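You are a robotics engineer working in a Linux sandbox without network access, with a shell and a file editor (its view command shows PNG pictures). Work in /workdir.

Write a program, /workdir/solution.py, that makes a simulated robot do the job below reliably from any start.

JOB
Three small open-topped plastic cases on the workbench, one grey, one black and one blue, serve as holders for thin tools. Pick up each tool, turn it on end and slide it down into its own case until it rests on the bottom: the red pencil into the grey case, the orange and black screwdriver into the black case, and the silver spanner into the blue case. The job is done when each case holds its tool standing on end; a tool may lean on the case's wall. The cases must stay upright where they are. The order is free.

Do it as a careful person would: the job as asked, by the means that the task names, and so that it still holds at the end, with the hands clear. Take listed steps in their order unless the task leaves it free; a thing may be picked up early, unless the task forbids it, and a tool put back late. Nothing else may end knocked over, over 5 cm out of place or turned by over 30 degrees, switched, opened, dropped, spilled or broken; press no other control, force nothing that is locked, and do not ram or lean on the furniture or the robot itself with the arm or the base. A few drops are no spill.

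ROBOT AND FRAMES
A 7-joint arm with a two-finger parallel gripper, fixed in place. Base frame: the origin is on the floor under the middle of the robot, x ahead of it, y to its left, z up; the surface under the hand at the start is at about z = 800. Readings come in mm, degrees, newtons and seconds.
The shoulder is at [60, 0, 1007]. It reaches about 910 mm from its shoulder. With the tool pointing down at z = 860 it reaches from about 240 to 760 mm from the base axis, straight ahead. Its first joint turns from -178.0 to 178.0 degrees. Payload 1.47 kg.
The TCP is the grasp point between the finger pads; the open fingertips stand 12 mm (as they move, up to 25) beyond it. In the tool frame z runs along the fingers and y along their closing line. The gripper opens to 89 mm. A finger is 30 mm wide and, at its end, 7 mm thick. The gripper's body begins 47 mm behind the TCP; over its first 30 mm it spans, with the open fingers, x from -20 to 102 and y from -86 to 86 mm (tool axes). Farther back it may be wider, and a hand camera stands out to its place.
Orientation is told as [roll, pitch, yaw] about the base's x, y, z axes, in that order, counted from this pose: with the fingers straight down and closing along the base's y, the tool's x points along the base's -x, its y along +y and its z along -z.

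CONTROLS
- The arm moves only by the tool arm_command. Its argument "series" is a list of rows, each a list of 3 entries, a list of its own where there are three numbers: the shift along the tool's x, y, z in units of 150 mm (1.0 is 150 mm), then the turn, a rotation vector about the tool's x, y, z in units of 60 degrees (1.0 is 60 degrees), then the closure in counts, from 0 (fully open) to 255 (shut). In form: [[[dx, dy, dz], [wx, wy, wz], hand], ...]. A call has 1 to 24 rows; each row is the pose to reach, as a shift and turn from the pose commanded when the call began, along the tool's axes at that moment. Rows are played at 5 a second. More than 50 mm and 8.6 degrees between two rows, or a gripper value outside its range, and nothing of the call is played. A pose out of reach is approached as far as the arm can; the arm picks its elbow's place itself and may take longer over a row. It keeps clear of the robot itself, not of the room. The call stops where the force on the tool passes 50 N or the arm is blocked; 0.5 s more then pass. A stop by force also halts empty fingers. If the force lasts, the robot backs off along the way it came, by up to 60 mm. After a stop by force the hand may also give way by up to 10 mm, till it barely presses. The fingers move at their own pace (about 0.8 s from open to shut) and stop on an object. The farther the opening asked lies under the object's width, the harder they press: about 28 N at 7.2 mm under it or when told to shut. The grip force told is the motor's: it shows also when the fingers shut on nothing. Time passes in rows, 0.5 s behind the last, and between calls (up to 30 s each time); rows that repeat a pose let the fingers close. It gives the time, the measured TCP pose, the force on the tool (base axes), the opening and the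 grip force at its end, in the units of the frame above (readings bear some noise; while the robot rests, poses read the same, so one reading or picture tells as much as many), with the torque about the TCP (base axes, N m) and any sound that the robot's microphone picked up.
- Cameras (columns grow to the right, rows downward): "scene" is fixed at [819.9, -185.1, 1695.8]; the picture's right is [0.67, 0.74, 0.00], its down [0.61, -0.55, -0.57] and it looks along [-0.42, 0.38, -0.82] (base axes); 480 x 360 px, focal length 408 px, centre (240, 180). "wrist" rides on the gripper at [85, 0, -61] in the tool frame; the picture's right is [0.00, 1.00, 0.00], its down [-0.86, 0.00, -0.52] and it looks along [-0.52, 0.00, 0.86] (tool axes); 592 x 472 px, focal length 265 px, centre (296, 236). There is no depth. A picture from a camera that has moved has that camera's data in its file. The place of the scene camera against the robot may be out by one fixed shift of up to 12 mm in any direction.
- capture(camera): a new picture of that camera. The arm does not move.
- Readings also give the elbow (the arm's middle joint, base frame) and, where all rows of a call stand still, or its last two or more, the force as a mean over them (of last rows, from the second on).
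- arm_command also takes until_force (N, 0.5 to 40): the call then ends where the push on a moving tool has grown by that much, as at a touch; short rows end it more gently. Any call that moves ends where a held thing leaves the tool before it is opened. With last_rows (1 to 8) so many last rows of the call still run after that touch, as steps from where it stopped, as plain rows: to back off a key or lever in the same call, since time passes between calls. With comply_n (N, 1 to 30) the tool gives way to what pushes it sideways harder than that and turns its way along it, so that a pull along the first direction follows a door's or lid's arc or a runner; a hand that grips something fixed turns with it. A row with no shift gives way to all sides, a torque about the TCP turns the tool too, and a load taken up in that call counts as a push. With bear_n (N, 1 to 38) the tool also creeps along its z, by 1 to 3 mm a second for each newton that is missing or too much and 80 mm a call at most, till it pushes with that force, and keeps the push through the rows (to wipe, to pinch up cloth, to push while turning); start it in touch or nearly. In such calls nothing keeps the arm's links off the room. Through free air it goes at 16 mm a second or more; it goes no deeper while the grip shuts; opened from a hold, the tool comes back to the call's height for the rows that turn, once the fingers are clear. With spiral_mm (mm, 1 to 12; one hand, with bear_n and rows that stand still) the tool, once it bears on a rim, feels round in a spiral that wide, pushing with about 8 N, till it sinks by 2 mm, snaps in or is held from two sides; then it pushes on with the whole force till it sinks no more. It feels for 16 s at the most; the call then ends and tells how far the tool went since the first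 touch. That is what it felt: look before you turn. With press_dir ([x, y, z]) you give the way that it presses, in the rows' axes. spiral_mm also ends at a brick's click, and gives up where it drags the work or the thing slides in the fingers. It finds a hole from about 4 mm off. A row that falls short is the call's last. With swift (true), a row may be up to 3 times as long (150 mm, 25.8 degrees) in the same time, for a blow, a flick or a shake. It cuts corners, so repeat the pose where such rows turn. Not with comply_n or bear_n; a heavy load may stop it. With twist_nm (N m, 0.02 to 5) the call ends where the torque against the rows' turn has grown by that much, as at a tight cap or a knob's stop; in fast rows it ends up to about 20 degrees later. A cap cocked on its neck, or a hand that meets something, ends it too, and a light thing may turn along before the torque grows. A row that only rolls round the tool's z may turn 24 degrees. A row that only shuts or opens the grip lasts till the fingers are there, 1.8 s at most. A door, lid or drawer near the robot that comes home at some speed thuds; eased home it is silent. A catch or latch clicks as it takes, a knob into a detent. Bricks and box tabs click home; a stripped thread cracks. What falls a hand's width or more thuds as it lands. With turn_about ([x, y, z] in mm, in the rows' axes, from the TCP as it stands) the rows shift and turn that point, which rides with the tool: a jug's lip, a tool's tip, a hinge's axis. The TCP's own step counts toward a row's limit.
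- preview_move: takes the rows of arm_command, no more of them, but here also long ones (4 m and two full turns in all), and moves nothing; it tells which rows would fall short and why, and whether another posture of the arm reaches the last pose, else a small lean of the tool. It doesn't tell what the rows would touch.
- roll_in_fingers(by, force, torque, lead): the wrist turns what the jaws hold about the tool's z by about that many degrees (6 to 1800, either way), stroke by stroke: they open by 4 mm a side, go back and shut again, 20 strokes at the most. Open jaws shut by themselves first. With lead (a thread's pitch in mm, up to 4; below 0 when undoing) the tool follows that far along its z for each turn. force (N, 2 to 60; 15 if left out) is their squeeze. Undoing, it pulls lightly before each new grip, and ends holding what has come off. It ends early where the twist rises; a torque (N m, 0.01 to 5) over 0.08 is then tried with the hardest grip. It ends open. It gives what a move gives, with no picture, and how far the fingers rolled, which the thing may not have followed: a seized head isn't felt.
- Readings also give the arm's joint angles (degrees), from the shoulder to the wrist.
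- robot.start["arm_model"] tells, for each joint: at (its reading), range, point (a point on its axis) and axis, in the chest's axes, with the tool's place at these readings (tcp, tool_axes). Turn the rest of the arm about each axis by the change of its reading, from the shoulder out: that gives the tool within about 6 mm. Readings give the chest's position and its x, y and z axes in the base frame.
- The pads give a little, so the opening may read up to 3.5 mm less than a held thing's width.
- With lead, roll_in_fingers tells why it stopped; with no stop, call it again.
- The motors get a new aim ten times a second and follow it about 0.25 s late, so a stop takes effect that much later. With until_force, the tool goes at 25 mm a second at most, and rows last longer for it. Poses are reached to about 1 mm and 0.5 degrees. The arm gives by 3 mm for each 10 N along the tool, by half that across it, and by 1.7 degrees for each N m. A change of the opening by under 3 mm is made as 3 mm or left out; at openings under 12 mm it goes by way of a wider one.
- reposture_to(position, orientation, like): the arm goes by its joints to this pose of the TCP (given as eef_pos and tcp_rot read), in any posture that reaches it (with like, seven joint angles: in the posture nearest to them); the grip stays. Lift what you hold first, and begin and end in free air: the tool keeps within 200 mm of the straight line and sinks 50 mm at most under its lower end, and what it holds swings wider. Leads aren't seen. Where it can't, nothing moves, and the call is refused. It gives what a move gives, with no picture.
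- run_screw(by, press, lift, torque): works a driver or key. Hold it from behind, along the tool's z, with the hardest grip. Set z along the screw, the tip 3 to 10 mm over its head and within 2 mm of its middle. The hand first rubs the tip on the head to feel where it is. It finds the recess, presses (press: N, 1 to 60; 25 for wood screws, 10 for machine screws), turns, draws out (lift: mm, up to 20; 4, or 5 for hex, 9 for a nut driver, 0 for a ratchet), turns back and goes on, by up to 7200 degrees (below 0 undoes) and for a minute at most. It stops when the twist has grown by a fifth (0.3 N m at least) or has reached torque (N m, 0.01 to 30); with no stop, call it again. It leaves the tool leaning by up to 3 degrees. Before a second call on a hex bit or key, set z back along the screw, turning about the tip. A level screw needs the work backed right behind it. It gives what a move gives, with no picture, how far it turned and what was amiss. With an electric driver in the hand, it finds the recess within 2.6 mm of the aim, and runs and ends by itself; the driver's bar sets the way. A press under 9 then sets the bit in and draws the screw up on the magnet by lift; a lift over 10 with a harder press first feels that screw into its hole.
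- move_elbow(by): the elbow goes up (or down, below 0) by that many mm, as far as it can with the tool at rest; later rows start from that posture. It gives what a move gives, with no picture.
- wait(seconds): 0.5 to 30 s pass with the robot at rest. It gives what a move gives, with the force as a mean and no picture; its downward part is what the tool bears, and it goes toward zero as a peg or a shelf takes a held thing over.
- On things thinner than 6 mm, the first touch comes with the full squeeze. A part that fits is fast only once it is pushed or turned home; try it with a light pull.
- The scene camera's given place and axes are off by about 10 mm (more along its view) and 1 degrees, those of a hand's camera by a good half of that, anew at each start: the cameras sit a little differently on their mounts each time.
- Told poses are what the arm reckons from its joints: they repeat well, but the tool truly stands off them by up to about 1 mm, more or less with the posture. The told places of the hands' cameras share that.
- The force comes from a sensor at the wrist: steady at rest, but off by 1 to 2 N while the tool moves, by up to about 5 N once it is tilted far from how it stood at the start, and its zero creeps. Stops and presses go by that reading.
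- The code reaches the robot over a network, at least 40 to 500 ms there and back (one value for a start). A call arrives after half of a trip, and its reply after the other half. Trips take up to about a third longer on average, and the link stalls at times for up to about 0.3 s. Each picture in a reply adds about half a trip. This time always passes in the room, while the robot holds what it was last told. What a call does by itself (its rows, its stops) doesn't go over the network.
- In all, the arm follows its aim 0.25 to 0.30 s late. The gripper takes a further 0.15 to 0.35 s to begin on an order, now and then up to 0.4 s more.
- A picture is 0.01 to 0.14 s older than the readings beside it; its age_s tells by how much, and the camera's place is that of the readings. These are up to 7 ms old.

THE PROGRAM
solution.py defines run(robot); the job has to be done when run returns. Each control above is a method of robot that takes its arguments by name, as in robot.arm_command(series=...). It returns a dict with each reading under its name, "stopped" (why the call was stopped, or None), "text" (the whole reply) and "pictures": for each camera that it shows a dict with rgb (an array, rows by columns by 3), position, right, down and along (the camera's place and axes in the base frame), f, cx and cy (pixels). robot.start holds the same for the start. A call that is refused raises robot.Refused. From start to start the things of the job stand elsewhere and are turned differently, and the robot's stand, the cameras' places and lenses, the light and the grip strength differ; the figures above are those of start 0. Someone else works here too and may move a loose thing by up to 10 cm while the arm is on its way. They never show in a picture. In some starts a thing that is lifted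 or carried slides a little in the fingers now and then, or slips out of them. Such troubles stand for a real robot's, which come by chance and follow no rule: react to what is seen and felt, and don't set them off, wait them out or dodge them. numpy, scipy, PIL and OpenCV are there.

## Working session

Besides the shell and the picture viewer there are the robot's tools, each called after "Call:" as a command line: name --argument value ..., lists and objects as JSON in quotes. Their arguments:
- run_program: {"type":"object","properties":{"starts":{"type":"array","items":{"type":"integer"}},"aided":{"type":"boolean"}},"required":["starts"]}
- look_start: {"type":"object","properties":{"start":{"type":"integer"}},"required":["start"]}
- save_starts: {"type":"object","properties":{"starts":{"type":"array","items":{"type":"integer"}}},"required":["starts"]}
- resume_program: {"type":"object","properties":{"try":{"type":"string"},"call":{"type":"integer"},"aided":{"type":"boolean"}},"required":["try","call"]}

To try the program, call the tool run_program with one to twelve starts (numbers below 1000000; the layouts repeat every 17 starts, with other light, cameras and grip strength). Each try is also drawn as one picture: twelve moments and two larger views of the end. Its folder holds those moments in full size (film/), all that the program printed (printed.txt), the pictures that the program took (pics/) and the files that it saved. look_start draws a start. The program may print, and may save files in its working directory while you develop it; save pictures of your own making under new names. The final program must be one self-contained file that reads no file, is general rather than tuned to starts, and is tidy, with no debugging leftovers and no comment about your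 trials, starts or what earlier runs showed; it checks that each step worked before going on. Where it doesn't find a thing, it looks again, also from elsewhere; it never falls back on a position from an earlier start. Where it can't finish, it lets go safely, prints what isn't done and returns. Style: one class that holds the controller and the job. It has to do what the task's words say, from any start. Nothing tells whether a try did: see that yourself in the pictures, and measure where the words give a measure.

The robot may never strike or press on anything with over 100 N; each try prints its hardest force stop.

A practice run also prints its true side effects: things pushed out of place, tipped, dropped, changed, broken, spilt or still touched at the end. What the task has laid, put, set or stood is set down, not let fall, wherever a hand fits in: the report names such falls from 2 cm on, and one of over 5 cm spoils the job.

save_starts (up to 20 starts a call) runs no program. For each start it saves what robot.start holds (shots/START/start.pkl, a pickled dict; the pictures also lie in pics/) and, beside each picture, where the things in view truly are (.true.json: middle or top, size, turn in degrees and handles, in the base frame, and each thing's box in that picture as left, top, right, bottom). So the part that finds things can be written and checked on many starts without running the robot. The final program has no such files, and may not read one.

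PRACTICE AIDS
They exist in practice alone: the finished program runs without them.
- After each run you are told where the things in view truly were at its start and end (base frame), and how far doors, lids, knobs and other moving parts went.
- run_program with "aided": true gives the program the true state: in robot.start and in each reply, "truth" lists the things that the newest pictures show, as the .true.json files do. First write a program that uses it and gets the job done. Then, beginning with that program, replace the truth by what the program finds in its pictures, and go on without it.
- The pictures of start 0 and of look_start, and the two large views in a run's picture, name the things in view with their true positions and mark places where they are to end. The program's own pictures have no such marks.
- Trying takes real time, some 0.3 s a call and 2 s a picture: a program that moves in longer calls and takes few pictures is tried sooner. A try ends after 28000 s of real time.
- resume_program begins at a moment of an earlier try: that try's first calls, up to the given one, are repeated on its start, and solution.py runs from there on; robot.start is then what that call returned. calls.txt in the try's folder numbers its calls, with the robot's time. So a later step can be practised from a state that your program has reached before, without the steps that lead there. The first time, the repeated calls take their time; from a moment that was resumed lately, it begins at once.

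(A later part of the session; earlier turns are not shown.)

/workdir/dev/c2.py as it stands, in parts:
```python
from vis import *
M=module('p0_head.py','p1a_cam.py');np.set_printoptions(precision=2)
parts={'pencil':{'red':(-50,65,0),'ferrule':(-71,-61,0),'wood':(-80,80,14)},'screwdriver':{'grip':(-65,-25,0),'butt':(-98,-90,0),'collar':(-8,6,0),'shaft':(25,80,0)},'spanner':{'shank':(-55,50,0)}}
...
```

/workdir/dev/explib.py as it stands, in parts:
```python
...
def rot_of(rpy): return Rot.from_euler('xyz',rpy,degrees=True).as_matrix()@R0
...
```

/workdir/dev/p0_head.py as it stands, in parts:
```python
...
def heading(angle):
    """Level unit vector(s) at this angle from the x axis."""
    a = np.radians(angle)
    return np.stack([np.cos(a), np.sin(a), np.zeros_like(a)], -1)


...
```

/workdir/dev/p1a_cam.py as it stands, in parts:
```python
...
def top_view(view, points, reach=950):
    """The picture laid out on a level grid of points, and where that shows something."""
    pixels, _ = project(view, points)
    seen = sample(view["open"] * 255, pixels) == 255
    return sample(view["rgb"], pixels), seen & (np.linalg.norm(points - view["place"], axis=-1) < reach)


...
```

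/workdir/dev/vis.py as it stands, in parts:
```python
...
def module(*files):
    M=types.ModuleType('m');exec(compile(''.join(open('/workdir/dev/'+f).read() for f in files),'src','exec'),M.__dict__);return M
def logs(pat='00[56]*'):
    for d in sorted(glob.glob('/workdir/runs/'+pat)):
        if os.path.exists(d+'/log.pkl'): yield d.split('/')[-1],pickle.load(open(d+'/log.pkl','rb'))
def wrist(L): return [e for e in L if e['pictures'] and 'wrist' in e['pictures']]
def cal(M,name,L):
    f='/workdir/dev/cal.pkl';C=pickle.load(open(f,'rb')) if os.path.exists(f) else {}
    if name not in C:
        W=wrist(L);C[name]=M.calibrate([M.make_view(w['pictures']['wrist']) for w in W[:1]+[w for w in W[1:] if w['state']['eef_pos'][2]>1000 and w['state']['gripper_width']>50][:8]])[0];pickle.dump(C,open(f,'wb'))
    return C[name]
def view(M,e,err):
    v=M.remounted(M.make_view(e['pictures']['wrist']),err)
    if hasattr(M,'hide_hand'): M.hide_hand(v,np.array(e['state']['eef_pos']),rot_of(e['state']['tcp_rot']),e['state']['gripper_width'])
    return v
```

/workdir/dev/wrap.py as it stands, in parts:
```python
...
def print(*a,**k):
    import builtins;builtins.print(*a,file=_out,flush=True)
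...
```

```bash
cd /workdir; cat dev/p3_stub.py dev/p4_aided.py dev/wrap.py dev/vis.py dev/common.py dev/tile.py dev/summ1.py
```

```text
    def setup_vision(self):
        p = self.robot.start["pictures"]["wrist"]
        self.mount_place = self.frame.T @ (p["position"] - self.position)
        self.mount_frame = self.frame.T @ np.column_stack([p["right"], p["down"], p["along"]])
        self.bare = np.zeros(MAP_SHAPE, bool)

    def snap(self, camera="wrist"):
        self.robot.capture(camera=camera)
        for n, t in self.robot.log[-1]['truth'].items():
            place = np.array([*t['centre'][:2], t['yaw']], float)
            d = self.cases if n in CASES else self.tools
            if n in self.filled or (self.held and self.held['name'] == n): continue
            if n in d and np.abs(d[n] - place)[:2].max() > 2: print('   MOVED', n, d[n], place, self.state['time'], self.position, self.robot.n)
            d[n] = place

    def look(self, target, distances, **k):
        q = self.plan_view(target, distances, **k)
        if q is None or not self.travel(q): print('   no view', target, q)
        self.snap()

    def in_hand(self, tag):
        self.snap()
        n = self.held['name']; t = self.robot.log[-1]['truth'].get(n)
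        if t: print('  ', tag, self.robot.n, 'centre in hand', self.frame.T @ (t['centre'] - self.position), 'tilt', t['tilt'], 'w', self.state['gripper_width'], self.state['torque'])
        else: print('  ', tag, 'not seen', self.state['gripper_width'])

    def work(self):
        self.survey_room()
        p = self.robot.start['pictures']['scene']
        centre = p['position'] + p['along'] * (BENCH - p['position'][2]) / p['along'][2]
        out = bearing(centre - self.shoulder)
        for a, r, roll in ((-28, 560, 0), (-5, 600, 180), (22, 560, 0), (-8, 680, 0)):
            self.look(np.array([60, 0, BENCH]) + heading(out + a) * r, (460, 530, 600), rolls=[roll])
        for n, t in self.robot.truth.items():
            (self.cases if n in CASES else self.tools)[n] = np.array([*t['centre'][:2], t['yaw']], float)
        self.survey_room()
        left = list(TOOLS)
        while left:
            n = self.next_tool(left); left.remove(n); tool = TOOLS[n]; case = tool['case']
            for attempt in range(4):
                self.look(np.array([*self.tools[n][:2], BENCH]), (260, 320, 400))
                plan = self.plan_tool(n); grip = plan['grip']
                print(n, grip, round(plan['cost'], 1), self.state['time'])
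                self.set_fingers(60)
                if not self.travel(plan['posture']): print('   no travel'); continue
                before = self.tools[n].copy(); self.snap()
                if np.abs(before - self.tools[n]).max() > 4: self.move(self.position + UP * 100); continue
                pos, frame = self.grip_pose(n, grip)
                self.set_fingers(plan['opening'])
                self.move(pos + UP * 10, frame); self.snap()
                self.move(pos - UP * 8, frame, step=3, until_force=2.5); z = self.position[2]
                self.move(self.position + UP * 0.8, frame)
                self.set_fingers(0)
                print('   touch', z, 'now', self.position - pos, 'w', self.state['gripper_width'], self.state['gripper_force'])
                foot, axis = self.as_gripped(n, grip)
                self.held = dict(name=n, foot=foot, axis=axis, grip=grip, **{'from': pos[:2]})
                self.in_hand('gripped')
                self.rise(160); self.in_hand('lifted')
                ok = self.gripping()
                if ok:
                    self.look(np.array([*self.cases[case][:2], BENCH + 90]), (280, 350, 430), onward=plan['then']['posture'], rolls=(0, 180)); self.in_hand('view')
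                    ins = self.plan_insertion(n, grip, foot, axis)
                    saved = self.cases[case]
                    over, fr = self.upright_pose(case, ins['azimuth'], foot, axis, BENCH + CASES[case][2] + ABOVE_RIM)
                    short = over - heading(ins['azimuth']) * 110 + UP * 10
                    q, r = self.inverse(short, fr, ins['posture'])
                    ok = self.gripping() and self.travel(q[0])
                if ok:
                    self.in_hand('short'); self.snap('scene')
                    t = self.robot.truth[n]; c = self.frame.T @ (t['centre'] - self.position)
                    if abs(c[2] - foot[2]) > 5 and t['tilt'] != 90 and n != 'screwdriver':
                        a = np.arctan2(c[2] - foot[2], 8 - c[0]); axis = np.array([np.cos(a), 0, -np.sin(a)]); foot = c * [1, 0, 1] - axis * tool['length'] / 2
                    ok = self.move(*self.upright_pose(case, ins['azimuth'], foot, axis, BENCH + CASES[case][2] + ABOVE_RIM), step=20)
                if ok:
                    self.in_hand('over')
                    rim = BENCH + CASES[case][2]
                    self.move(*self.upright_pose(case, ins['azimuth'], foot, axis, rim - 25), step=5, until_force=2); print('   ', self.state['stopped'])
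                    self.in_hand('in')
                    self.move(*self.upright_pose(case, ins['azimuth'], foot, axis, BENCH - 8), step=5, until_force=2)
                    print('    foot z', (self.position + self.frame @ foot)[2], self.state['wrist_force'], bool(self.state['stopped']))
                    self.in_hand('down')
                    self.held = None; self.filled.add(n)
                    self.set_fingers(grip[2] + 30); self.snap()
                    self.move(self.position + self.frame @ RETREAT, step=10); self.snap()
                    self.move(self.position + UP * 70)
                    self.look(np.array([*self.cases[case][:2], BENCH + 110]), (280, 350, 430))
                    t = self.robot.truth[n]; print('    result', t['centre'], t['tilt'], t['foot_top_z'], self.robot.truth[case]['centre'], saved)
                    self.set_fingers(FULL_OPENING)
                    break
                print('   LOST', self.state['time'], self.position)
                self.held = None; self.set_fingers(FULL_OPENING); self.snap('scene'); self.snap()


# ---- development wrapper
import pickle as _pk, time as _tm
_NAMES={'pencil':'pencil','cross screwdriver':'screwdriver','spanner':'spanner','rivet case':'grey','drill bit case':'black','driver bit case':'blue'}
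_out=open('dev.txt','w')
def print(*a,**k):
    import builtins;builtins.print(*a,file=_out,flush=True)
class _Spy:
    def __init__(s,r):
        s.r=r;s.Refused=r.Refused;s.log=[];s.tag='start';s.truth={};s.last=r.start;s.job=None;s.n=0
        if 'arm_model' not in r.start:
            r.start['arm_model']=_pk.load(open('/workdir/shots/0/start.pkl','rb'))['arm_model']
        s.start=r.start;s.note('start',{},r.start)
    def note(s,name,k,o):
        if 'eef_pos' in o: s.last={a:b for a,b in o.items() if a not in('pictures','truth')}
        tr={_NAMES[t['name']]:t for t in (o.get('truth') or []) if t['name'] in _NAMES} if o.get('pictures') else {}
        s.truth.update(tr)
        import sys
        f=sys._getframe(2);st=[]
        while f: st.append(f.f_code.co_name);f=f.f_back
        j=s.job
        s.log.append(dict(n=s.n,call=name,args={a:b for a,b in k.items() if a!='series'},stack=st[:st.index('run')] if 'run' in st else st,state=s.last,pictures=o.get('pictures'),truth=tr,
                          held=dict(j.held) if j and j.held else None,stopped=o.get('stopped'),cpu=_tm.process_time()))
        if o.get('stopped') and 'as was asked' not in o['stopped'] or 'out of reach' in o['text'] or 'sound' in o['text']:
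            print('   !',s.n,name,s.last['time'],[l for l in o['text'].split('\n') if 'stop' in l or 'reach' in l or 'sound' in l])
    def __getattr__(s,name):
        def call(**k):
            try: o=getattr(s.r,name)(**k)
            except s.Refused as e: print('   ! refused',name,e);raise
            s.n+=1;s.note(name,k,o);return o
        return call
def run(robot):
    np.set_printoptions(precision=1,suppress=True,linewidth=170)
    spy=_Spy(robot)
    try:
        spy.job=ToolSorter(spy);spy.job.work()
    finally:
        for e in spy.log:
            for p in (e['pictures'] or {}).values(): p['rgb']=np.asarray(p['rgb'])
        _pk.dump(spy.log,open('log.pkl','wb'))
from common import *
import types,glob,time,sys,os
def module(*files):
    M=types.ModuleType('m');exec(compile(''.join(open('/workdir/dev/'+f).read() for f in files),'src','exec'),M.__dict__);return M
def logs(pat='00[56]*'):
    for d in sorted(glob.glob('/workdir/runs/'+pat)):
        if os.path.exists(d+'/log.pkl'): yield d.split('/')[-1],pickle.load(open(d+'/log.pkl','rb'))
def wrist(L): return [e for e in L if e['pictures'] and 'wrist' in e['pictures']]
def cal(M,name,L):
    f='/workdir/dev/cal.pkl';C=pickle.load(open(f,'rb')) if os.path.exists(f) else {}
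    if name not in C:
        W=wrist(L);C[name]=M.calibrate([M.make_view(w['pictures']['wrist']) for w in W[:1]+[w for w in W[1:] if w['state']['eef_pos'][2]>1000 and w['state']['gripper_width']>50][:8]])[0];pickle.dump(C,open(f,'wb'))
    return C[name]
def view(M,e,err):
    v=M.remounted(M.make_view(e['pictures']['wrist']),err)
    if hasattr(M,'hide_hand'): M.hide_hand(v,np.array(e['state']['eef_pos']),rot_of(e['state']['tcp_rot']),e['state']['gripper_width'])
    return v
import pickle, json, numpy as np, cv2
from scipy.spatial.transform import Rotation as Rot
np.set_printoptions(precision=1,suppress=True,linewidth=160)
R0=np.diag([-1.,1,-1])
def rot_of(rpy): return Rot.from_euler('xyz',rpy,degrees=True).as_matrix()@R0
def load(s): return pickle.load(open(f'/workdir/shots/{s}/start.pkl','rb'))
def truth(s):
    th={}
    for c in ('scene','wrist'):
        for t in json.load(open(f'/workdir/shots/{s}/pics/000_{c}.true.json'))['things']: th[t['name']]=t
    return th
def proj(p,X):
    d=np.asarray(X,float)-p['position']; z=d@p['along']
    return np.stack([p['cx']+p['f']*(d@p['right'])/z,p['cy']+p['f']*(d@p['down'])/z],-1),z
def ortho(p,x0,y0,nx,ny,res,z=800):
    gx,gy=np.meshgrid(x0+res*np.arange(nx),y0+res*np.arange(ny))
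    uv,d=proj(p,np.stack([gx,gy,np.full(gx.shape,z)],-1))
    uv[d<1]=-100
    return cv2.remap(p['rgb'],(uv[...,0]-.5).astype('f4'),(uv[...,1]-.5).astype('f4'),cv2.INTER_LINEAR)
import sys,cv2,numpy as np
out=sys.argv[1];cols=int(sys.argv[2]);sc=float(sys.argv[3]);T=[]
for f in sys.argv[4:]:
    im=cv2.imread(f);c=np.zeros((472,592,3),'u1');h,w=im.shape[:2]
    if h>472 or w>592: k=min(472/h,592/w);im=cv2.resize(im,None,fx=k,fy=k,interpolation=cv2.INTER_AREA);h,w=im.shape[:2]
    c[:h,:w]=im;c=cv2.resize(c,None,fx=sc,fy=sc,interpolation=cv2.INTER_AREA if sc<1 else cv2.INTER_CUBIC);cv2.putText(c,'/'.join(f.split('/')[-3::2])[-32:],(3,12),0,.4,(0,255,0));T.append(c)
while len(T)%cols: T.append(T[0]*0)
cv2.imwrite('/workdir/view/'+out,np.vstack([np.hstack(T[i:i+cols]) for i in range(0,len(T),cols)]))
import sys,re
for d in sys.argv[1:]:
    print('==',d.split('_')[-1]);cur=''
    for l in open(d+'/dev.txt'):
        l=re.sub(r' +',' ',l.strip())
        m=re.match(r'(\w+) \d+ centre in hand \[ ?(\S+) (\S+) (\S+) ?\] tilt (\d+) w (\S+)',l)
        if m: cur+=' %s(%.0f,%.0f%s)'%(m[1][0],float(m[2]),float(m[4]),' t'+m[5] if m[1]=='over' else '');continue
        if l.startswith(('None','centre')): continue
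        if l.startswith('touch'): cur+=' w'+l.split()[-2];continue
        if l.startswith('foot'): cur+=' F%.0f'%float(l.split()[2]);continue
        if l.startswith('result'): cur+=' tilt'+l.split()[4];continue
        if l.split()[0] in('pencil','spanner','screwdriver'):
            if cur: print(cur)
            cur=l[:4]+l.split('(')[1][:7];continue
        cur+='\n    '+l[:130]
    print(cur)
```

```bash
cd /workdir; python dev/tile.py t.png 4 0.8 shots/{0,1,2,3,4,5,6,7,8,9,10,11}/pics/000_scene.png; nproc; python -c "import cv2,scipy,numpy;print(cv2.__version__,scipy.__version__,numpy.__version__)"; ls runs/007_start12 runs/007_start12/pics | head -60; cat shots/0/pics/000_scene.true.json | head -80
```

```text
2
4.12.0 1.16.1 2.3.5
runs/007_start12:
calls.txt
dev.txt
film
film.png
log.pkl
pics
printed.txt
solution.py

runs/007_start12/pics:
000_scene.json
000_scene.png
000_wrist.json
000_wrist.png
003_wrist.json
003_wrist.png
008_wrist.json
008_wrist.png
013_wrist.json
013_wrist.png
017_wrist.json
017_wrist.png
020_wrist.json
020_wrist.png
025_wrist.json
025_wrist.png
029_wrist.json
029_wrist.png
034_wrist.json
034_wrist.png
036_wrist.json
036_wrist.png
040_wrist.json
040_wrist.png
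041_wrist.json
041_wrist.png
045_wrist.json
045_wrist.png
046_scene.json
046_scene.png
048_wrist.json
048_wrist.png
051_wrist.json
051_wrist.png
053_wrist.json
053_wrist.png
056_wrist.json
056_wrist.png
058_wrist.json
058_wrist.png
065_wrist.json
065_wrist.png
070_wrist.json
070_wrist.png
078_wrist.json
078_wrist.png
082_wrist.json
082_wrist.png
087_wrist.json
{"time_s": 0.0, "things": [{"name": "pencil", "centre": [508.0, 484.0, 804.0], "size": [172.0, 8.0, 8.0], "yaw": 166.0, "tilt": 0, "foot_top_z": [800.0, 808.0], "box": [325, 146, 364, 191]}, {"name": "rivet case", "centre": [660.0, -52.0, 865.0], "size": [44.0, 75.0, 131.0], "yaw": -81.0, "tilt": 0, "foot_top_z": [800.0, 931.0], "box": [209, 309, 254, 360]}, {"name": "cross screwdriver", "centre": [332.0, 336.0, 815.0], "size": [204.0, 34.0, 31.0], "yaw": -38.0, "tilt": 0, "foot_top_z": [800.0, 831.0], "handles": [[288.0, 371.0, 815.0]], "box": [252, 126, 265, 188]}, {"name": "drill bit case", "centre": [484.0, 170.0, 853.0], "size": [71.0, 75.0, 106.0], "yaw": -84.0, "tilt": 0, "foot_top_z": [800.0, 906.0], "box": [233, 189, 277, 248]}, {"name": "spanner", "centre": [543.0, -61.0, 804.0], "size": [174.0, 30.0, 9.0], "yaw": 77.0, "tilt": 1, "foot_top_z": [798.0, 809.0], "handles": [[544.0, -61.0, 804.0]], "box": [156, 287, 231, 331]}, {"name": "driver bit case", "centre": [614.0, 360.0, 855.0], "size": [47.0, 75.0, 111.0], "yaw": -73.0, "tilt": 0, "foot_top_z": [800.0, 911.0], "box": [327, 182, 372, 233]}]}
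```

View /workdir/view/t.png

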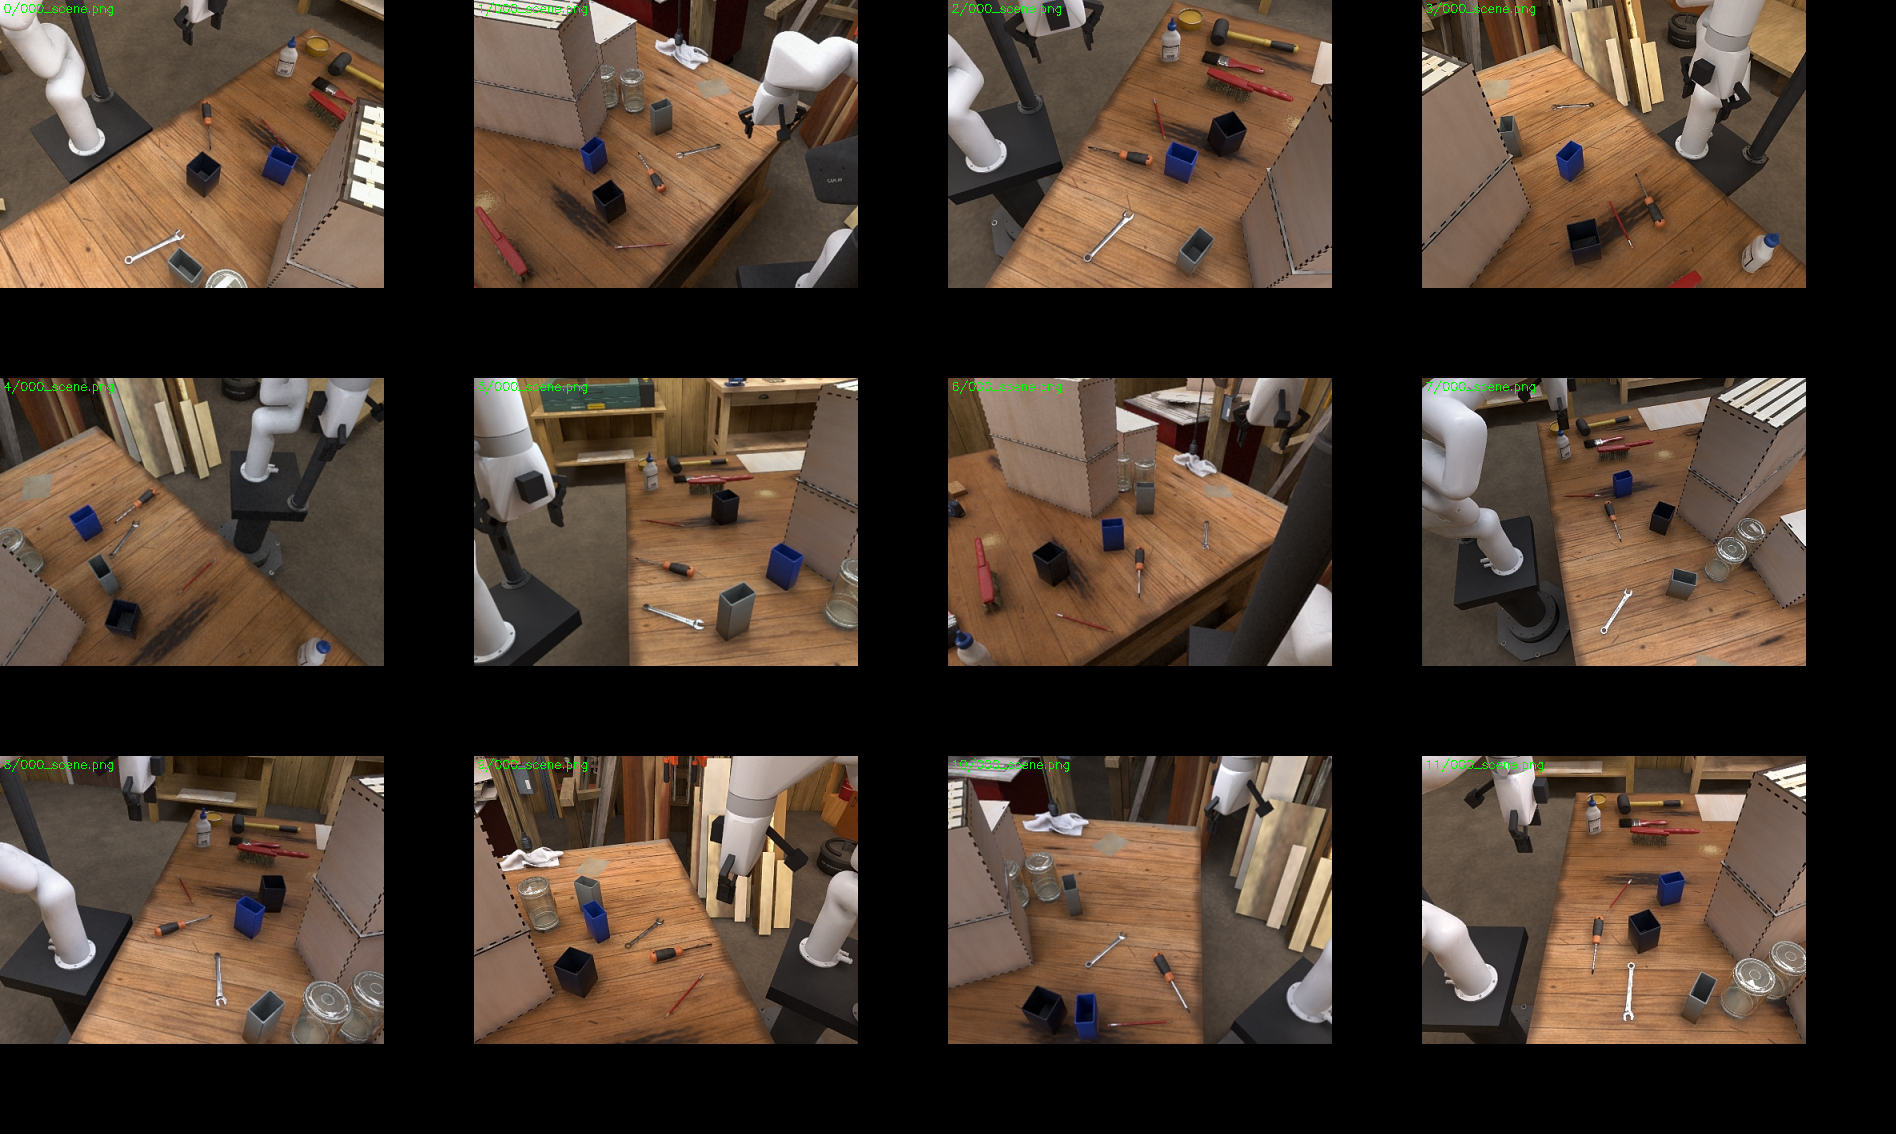

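```bash
cd /workdir; python dev/tile.py t.png 4 0.8 $(ls runs/007_start12/pics/*wrist.png | head -16); cat runs/007_start12/dev.txt | head -40
```

```text
screwdriver (-52, 1, 33, 8, 0) 0.4 27.8
   touch 822.2 now [ 0.3  0.  -0.2] w 33.5 27.7
   gripped 26 centre in hand [-51.7  -0.3  10.1] tilt 1 w 33.5 [-0.02, 0.06, 0.0]
   lifted 28 centre in hand [-52.   -0.8   9.4] tilt 1 w 33.5 [0.03, 0.03, -0.01]
   view 32 centre in hand [-52.   -0.7  10. ] tilt 21 w 33.5 [0.04, -0.01, -0.01]
   short 35 centre in hand [-52.9  -0.7   9.3] tilt 90 w 33.2 [0.01, -0.08, 0.04]
   over 38 centre in hand [-51.8  -0.5   9.7] tilt 90 w 33.2 [0.02, -0.08, 0.04]
    None
   in 40 centre in hand [-53.3  -0.5   9.4] tilt 91 w 33.2 [0.01, -0.09, 0.04]
    foot z 804.2533374654743 [0.2, -0.3, -0.2] True
   down 42 centre in hand [-52.2  -1.1  10. ] tilt 91 w 33.2 [0.04, -0.13, 0.05]
    result [466.0, 477.0, 888.0] 119 [791.0, 985.0] [486.0, 481.0, 853.0] [486. 480. -35.]
spanner (39, -1, 15, 22, 0) 3.7 91.2
   touch 824.3 now [ 0.1 -0.2  0.5] w 18.0 27.9
   gripped 68 centre in hand [-38.6  -1.3  21.5] tilt 1 w 18.0 [0.03, 0.02, 0.02]
   lifted 70 centre in hand [-38.5  -0.6  22.2] tilt 1 w 18.0 [0.05, 0.03, 0.01]
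   view 74 centre in hand [-37.9  -1.2  21.8] tilt 21 w 18.0 [0.05, 0.02, 0.02]
   short 78 centre in hand [-38.2  -1.4  22.8] tilt 90 w 17.6 [0.01, -0.01, 0.03]
   over 81 centre in hand [-38.4  -1.   22.8] tilt 90 w 17.6 [0.03, -0.02, 0.03]
    None
   in 83 centre in hand [-38.   -0.6  22.4] tilt 90 w 17.6 [0.03, -0.02, 0.02]
    foot z 803.2 [0.4, -0.5, 0.4] True
   down 85 centre in hand [-38.2  -1.9  22. ] tilt 89 w 17.6 [0.02, -0.03, 0.06]
    result [637.0, 435.0, 880.0] 91 [797.0, 963.0] [627.0, 441.0, 855.0] [626. 442.  95.]
pencil (-62, 1, 7.5, 8, 0) 3.0 161.9
   touch 825.1 now [ 0.1 -0.1  0.9] w 7.6 28.8
   gripped 112 centre in hand [-62.1   0.1  21.9] tilt 1 w 7.6 [0.02, 0.03, 0.0]
   lifted 114 centre in hand [-62.1   0.1  22. ] tilt 1 w 7.6 [0.01, 0.04, 0.0]
   view 119 centre in hand [-61.8   0.1  21.6] tilt 36 w 7.6 [0.03, -0.01, 0.02]
   short 122 centre in hand [-61.6   0.7  22.8] tilt 90 w 7.6 [-0.05, -0.19, 0.0]
   over 125 centre in hand [-62.1   0.1  21.7] tilt 90 w 7.6 [-0.03, -0.11, 0.06]
    None
   in 127 centre in hand [-61.9  -0.3  22.4] tilt 90 w 7.6 [-0.02, -0.11, 0.05]
    foot z 803.7 [0.1, -0.4, 0.0] True
   down 129 centre in hand [-61.7  -0.2  21.5] tilt 90 w 7.6 [-0.03, -0.17, 0.07]
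    result [669.0, 173.0, 887.0] 81 [803.0, 972.0] [664.0, 195.0, 865.0] [ 664.  195. -140.]
```

View /workdir/view/t.png

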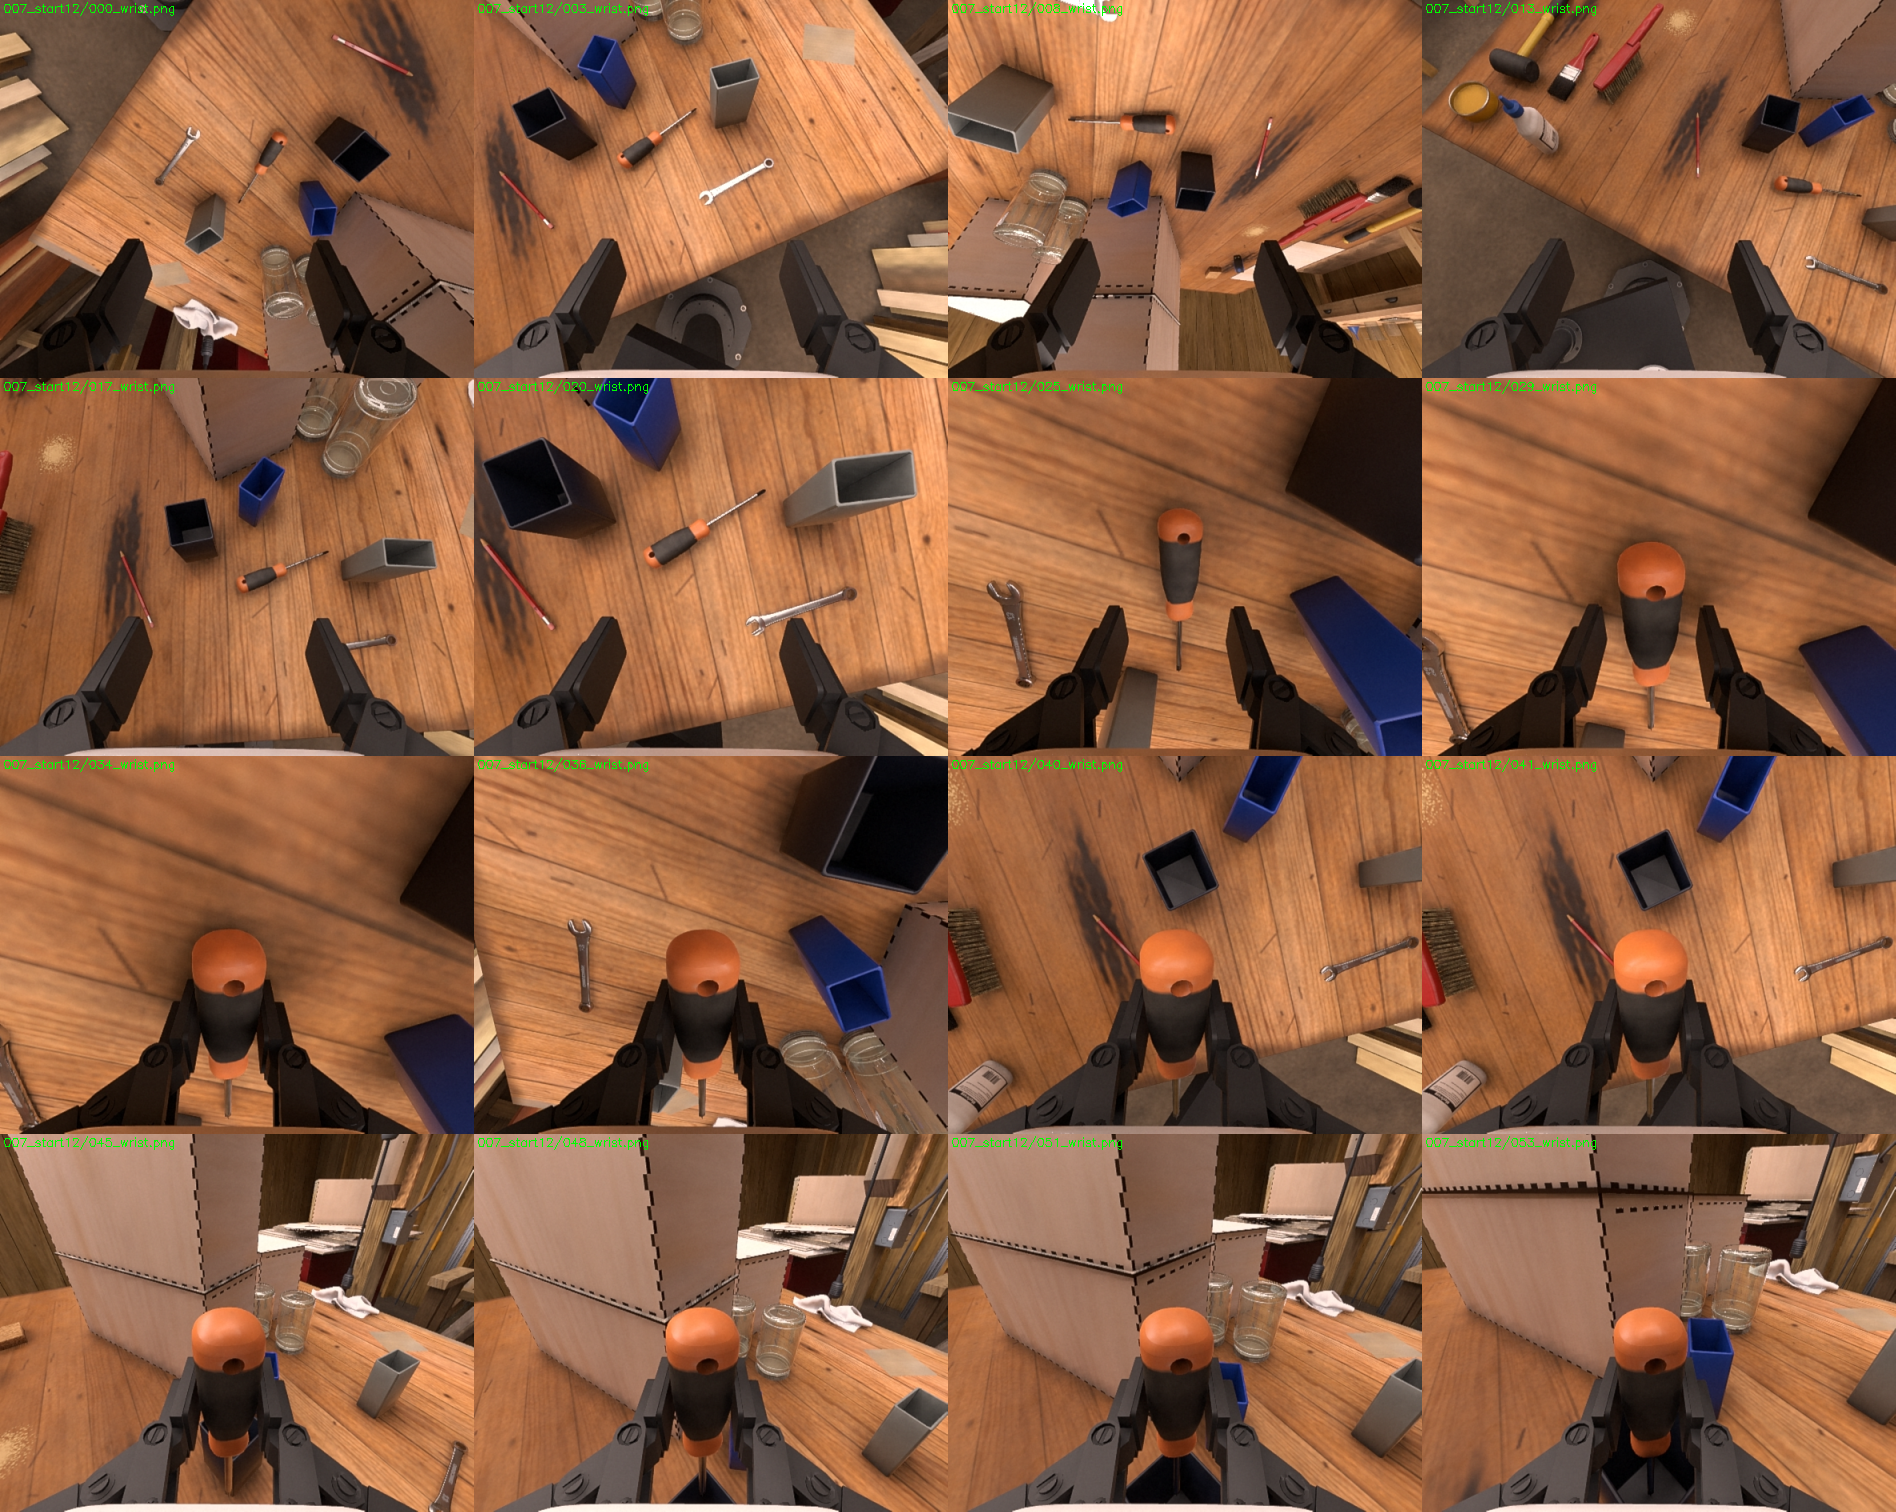

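```bash
cd /workdir/dev; cat > b1.py <<'E'
from vis import *
M=module('p0_head.py','p1a_cam.py')
T=[]
want=sys.argv[1]
for name,L in logs('007*'):
    W=[e for e in wrist(L) if 'in_hand' in e['stack'] and e['held'] and e['held']['name']==want]
    if len(W)<4: continue
    # last attempt
    sh=[e for e in W if abs(rot_of(e['state']['tcp_rot'])[2,2])<.1]
    if not sh: continue
    for e in (W[0],sh[0]):
        im=e['pictures']['wrist']['rgb'][200:472,246:346].copy()
        im=cv2.resize(im,None,fx=1.6,fy=1.6,interpolation=cv2.INTER_CUBIC)
        t=e['truth'].get(want)
        c=rot_of(e['state']['tcp_rot']).T@(np.array(t['centre'])-e['state']['eef_pos']) if t else [0,0,0]
        cv2.putText(im,'%s %d %.0f,%.0f'%(name[9:],e['held']['grip'][0],c[0],c[2]),(2,12),0,.45,(0,255,0))
        T.append(im)
while len(T)%12: T.append(T[0]*0)
cv2.imwrite('/workdir/view/t.png',np.vstack([np.hstack(T[i:i+12]) for i in range(0,len(T),12)])[...,::-1])
E
python b1.py spanner
```

```text
(no output)
```

View /workdir/view/t.png

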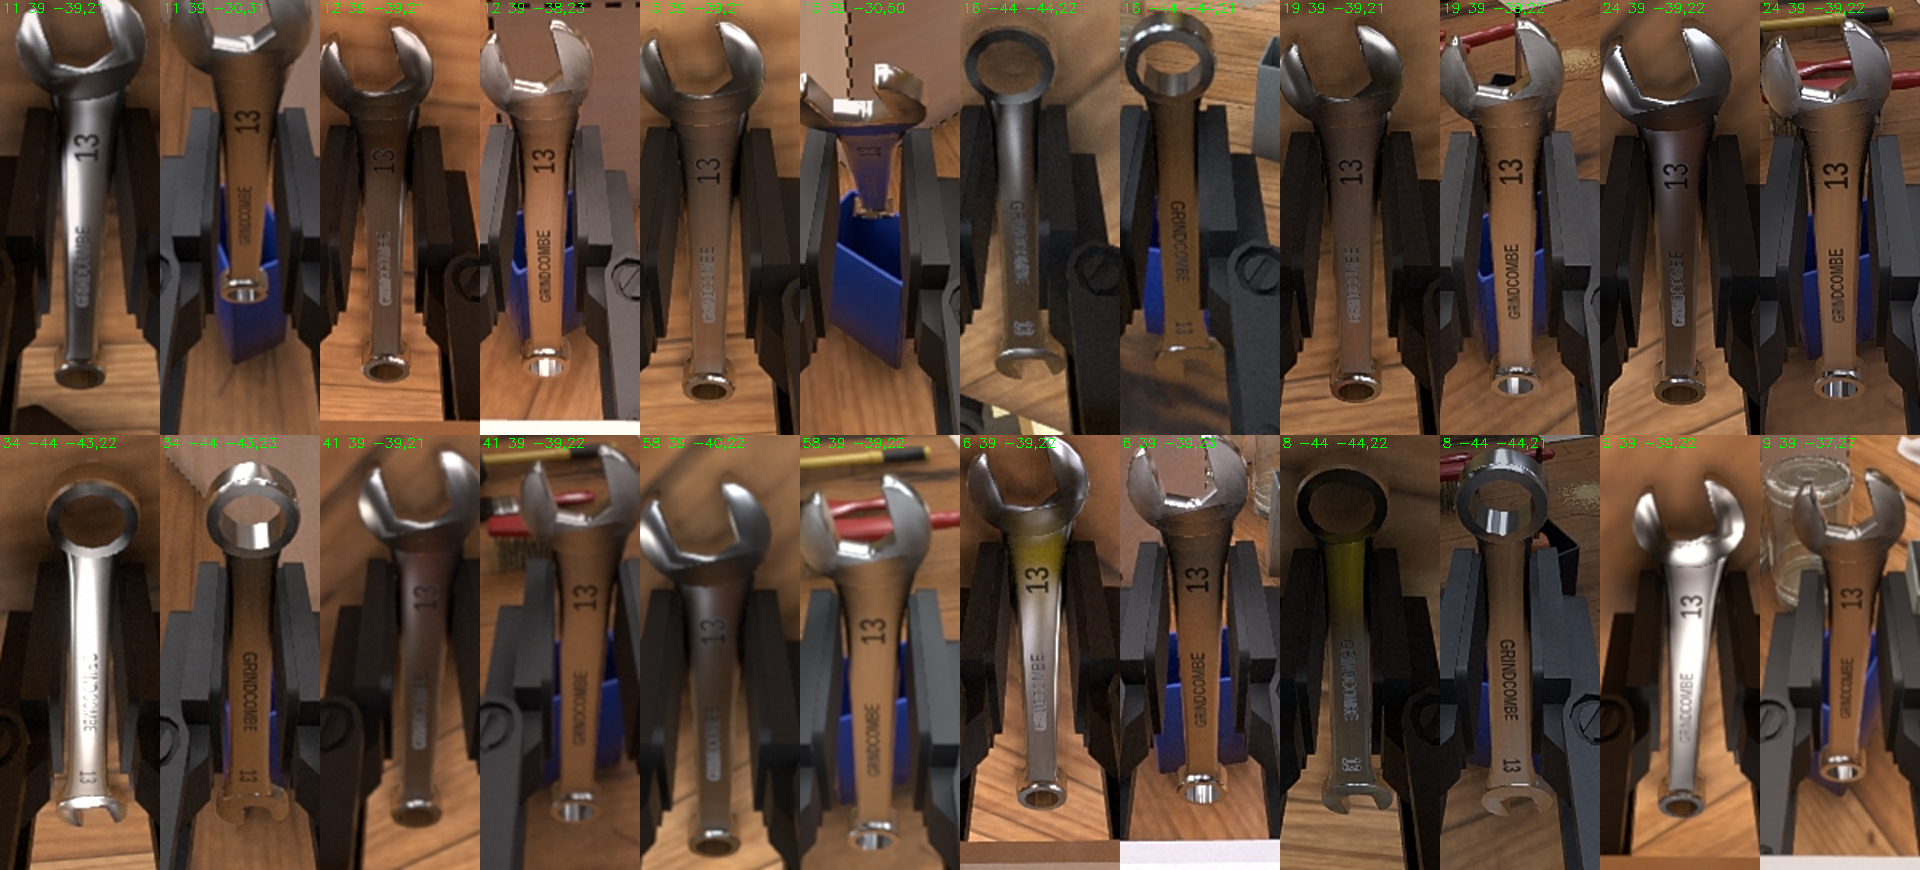

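```bash
cd /workdir/dev; python b1.py pencil; cp ../view/t.png ../view/t1.png; python b1.py screwdriver; python -c "
import cv2,numpy as np
a=cv2.imread('../view/t1.png');b=cv2.imread('../view/t.png');cv2.imwrite('../view/t.png',np.vstack([a[:435],b]))"
```

```text
(no output)
```

View /workdir/view/t.png

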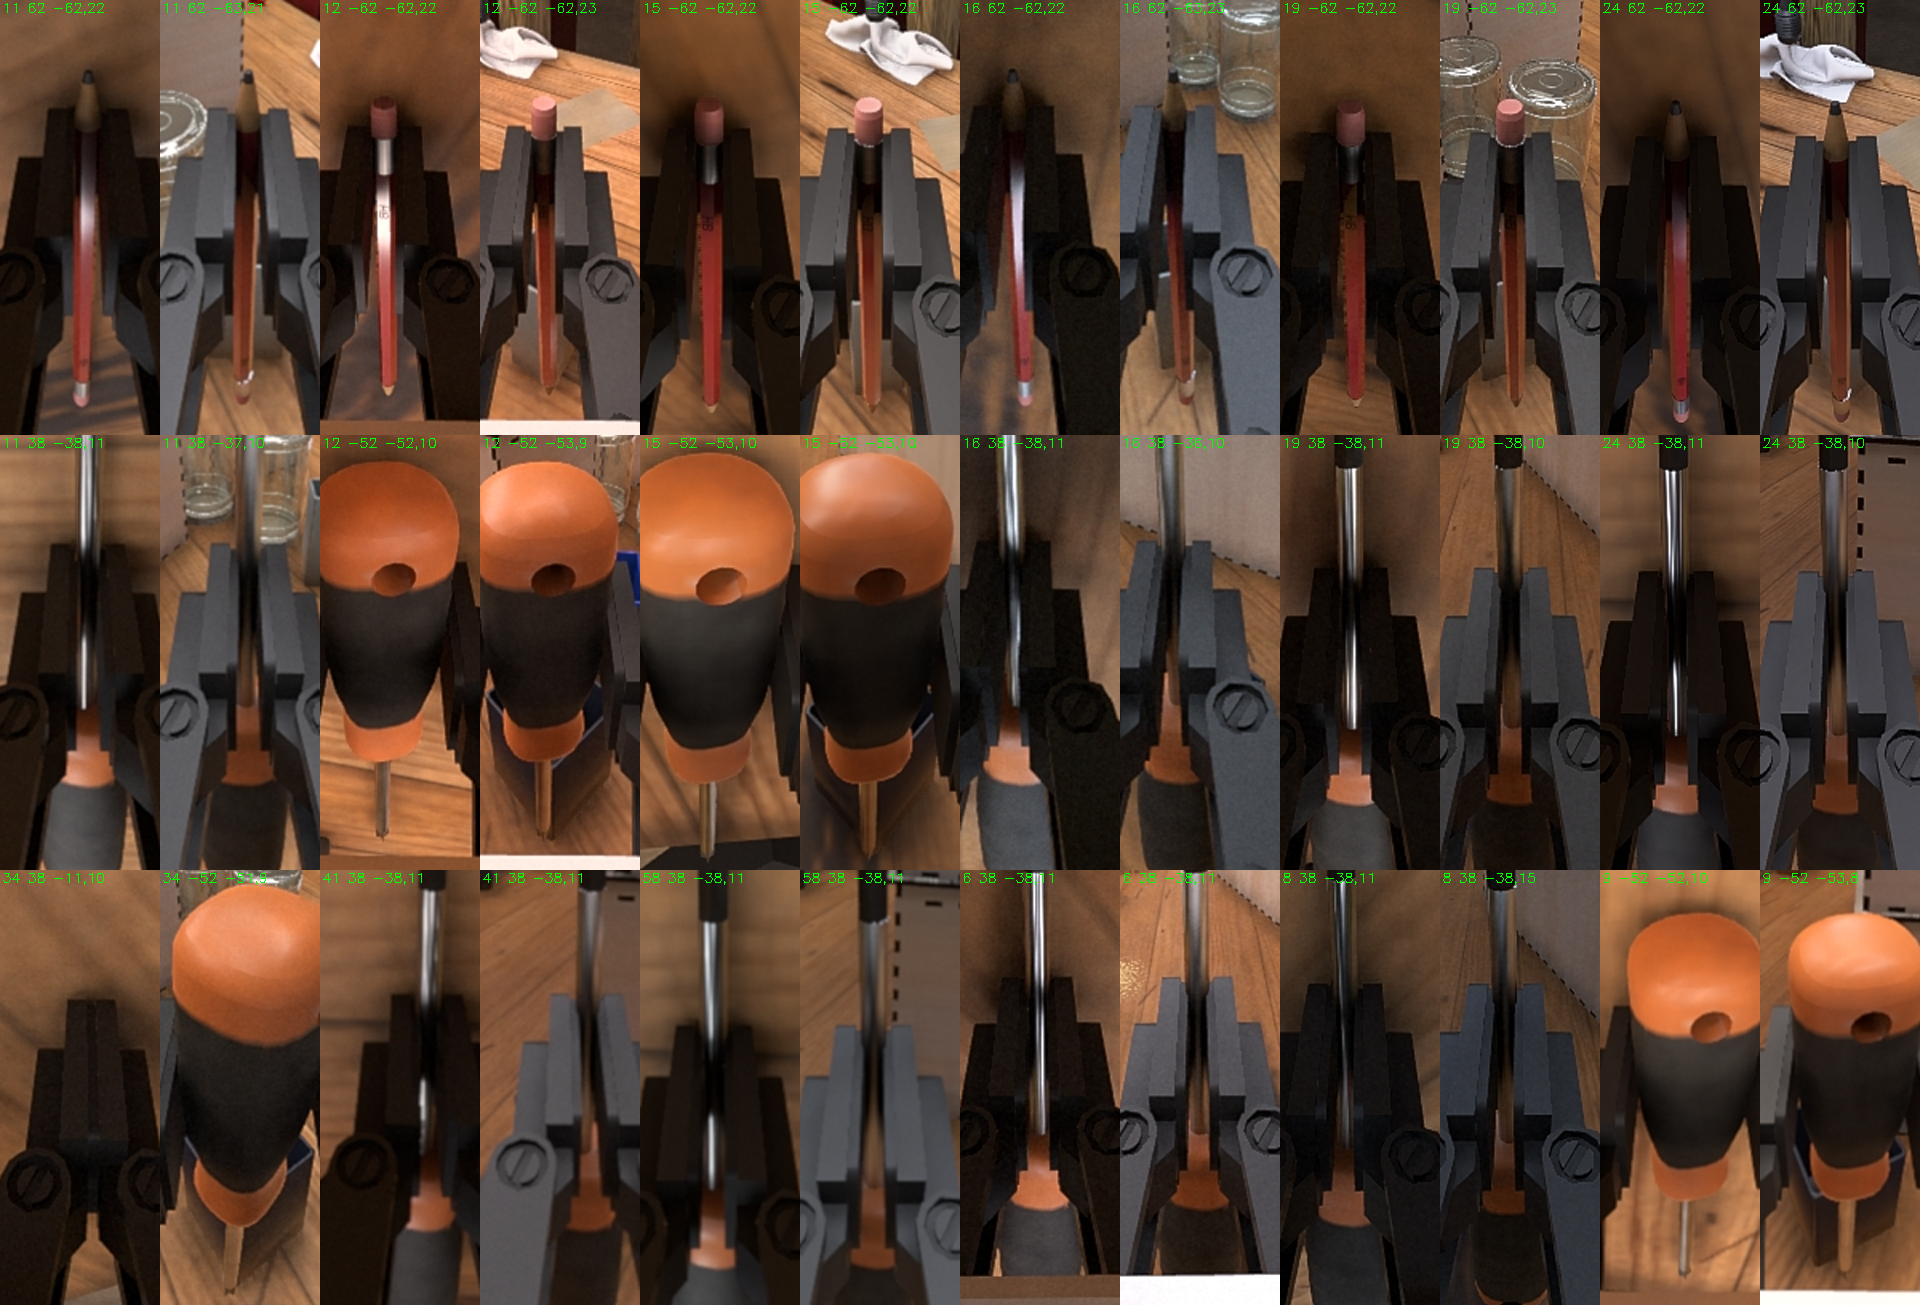

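```bash
cd /workdir/dev; cat > b2.py <<'E'
from vis import *
M=module('p0_head.py','p1a_cam.py')
acc={n:[] for n in M.TOOLS}
for name,L in logs('00[567]*'):
    err=cal(M,name,L)
    for e in wrist(L):
        if e['held'] or e['state']['gripper_width']<70: continue
        v=None
        for n in M.TOOLS:
            t=e['truth'].get(n)
            if not t or t['tilt']>2 or t['centre'][2]>820: continue
            c=np.array(t['centre'],float)
            v=v or view(M,e,err)
            d=v['place']-c
            if d[2]>340 or np.hypot(*d[:2])>.45*d[2]: continue
            s,y=np.meshgrid(np.arange(-115,115,.125),np.arange(-24,24,.125))
            P=c+s[...,None]*M.heading(t['yaw']*1.)+y[...,None]*M.heading(t['yaw']+90.)
            if n=='spanner': P[...,2]=805
            im,seen=M.top_view(v,P)
            if seen.all(): acc[n].append(im.astype('f4'))
T=[]
for n,A in acc.items():
    print(n,len(A))
    # align
    def g(im):
        l=np.log(im+8);l=cv2.GaussianBlur(l,(0,0),3)
        return np.sqrt((cv2.Sobel(l,5,1,0)**2+cv2.Sobel(l,5,0,1)**2).sum(-1))
    G=[g(a) for a in A];ref=np.mean(G,0)
    for it in range(2):
        A2=[];G2=[];Ws=[]
        for a,gg in zip(A,G):
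            W=np.eye(2,3,dtype='f4')
            try: cv2.findTransformECC(ref,gg,W,cv2.MOTION_EUCLIDEAN,(3,40,1e-5),None,5)
            except: continue
            f=lambda x:cv2.warpAffine(x,W,x.shape[1::-1],flags=cv2.INTER_LINEAR|cv2.WARP_INVERSE_MAP,borderMode=1)
            A2.append(f(a));G2.append(f(gg))
        ref=np.mean(G2,0)
    for im in (np.clip(np.mean(A2,0)*1.2,0,255),np.repeat(np.clip(ref/ref.max()*400,0,255)[...,None],3,2)):
        im=im.astype('u1')[40:-40].copy()
        for x in range(-110,111,10):
            cv2.line(im,((x+115)*8,0),((x+115)*8,10),(0,255,0));cv2.putText(im,str(x),((x+115)*8-12,24),0,.4,(0,255,0))
        for y in range(-15,16,5): cv2.line(im,(0,(y+19)*8),(15,(y+19)*8),(0,255,0));cv2.line(im,(1825,(y+19)*8),(1840,(y+19)*8),(0,255,0))
        T.append(im)
cv2.imwrite('/workdir/view/t.png',np.vstack(T)[...,::-1])
E
time python b2.py
```

```text
pencil 22
screwdriver 22
spanner 24
real	2m16.766s
user	2m44.941s
sys	0m7.173s
```

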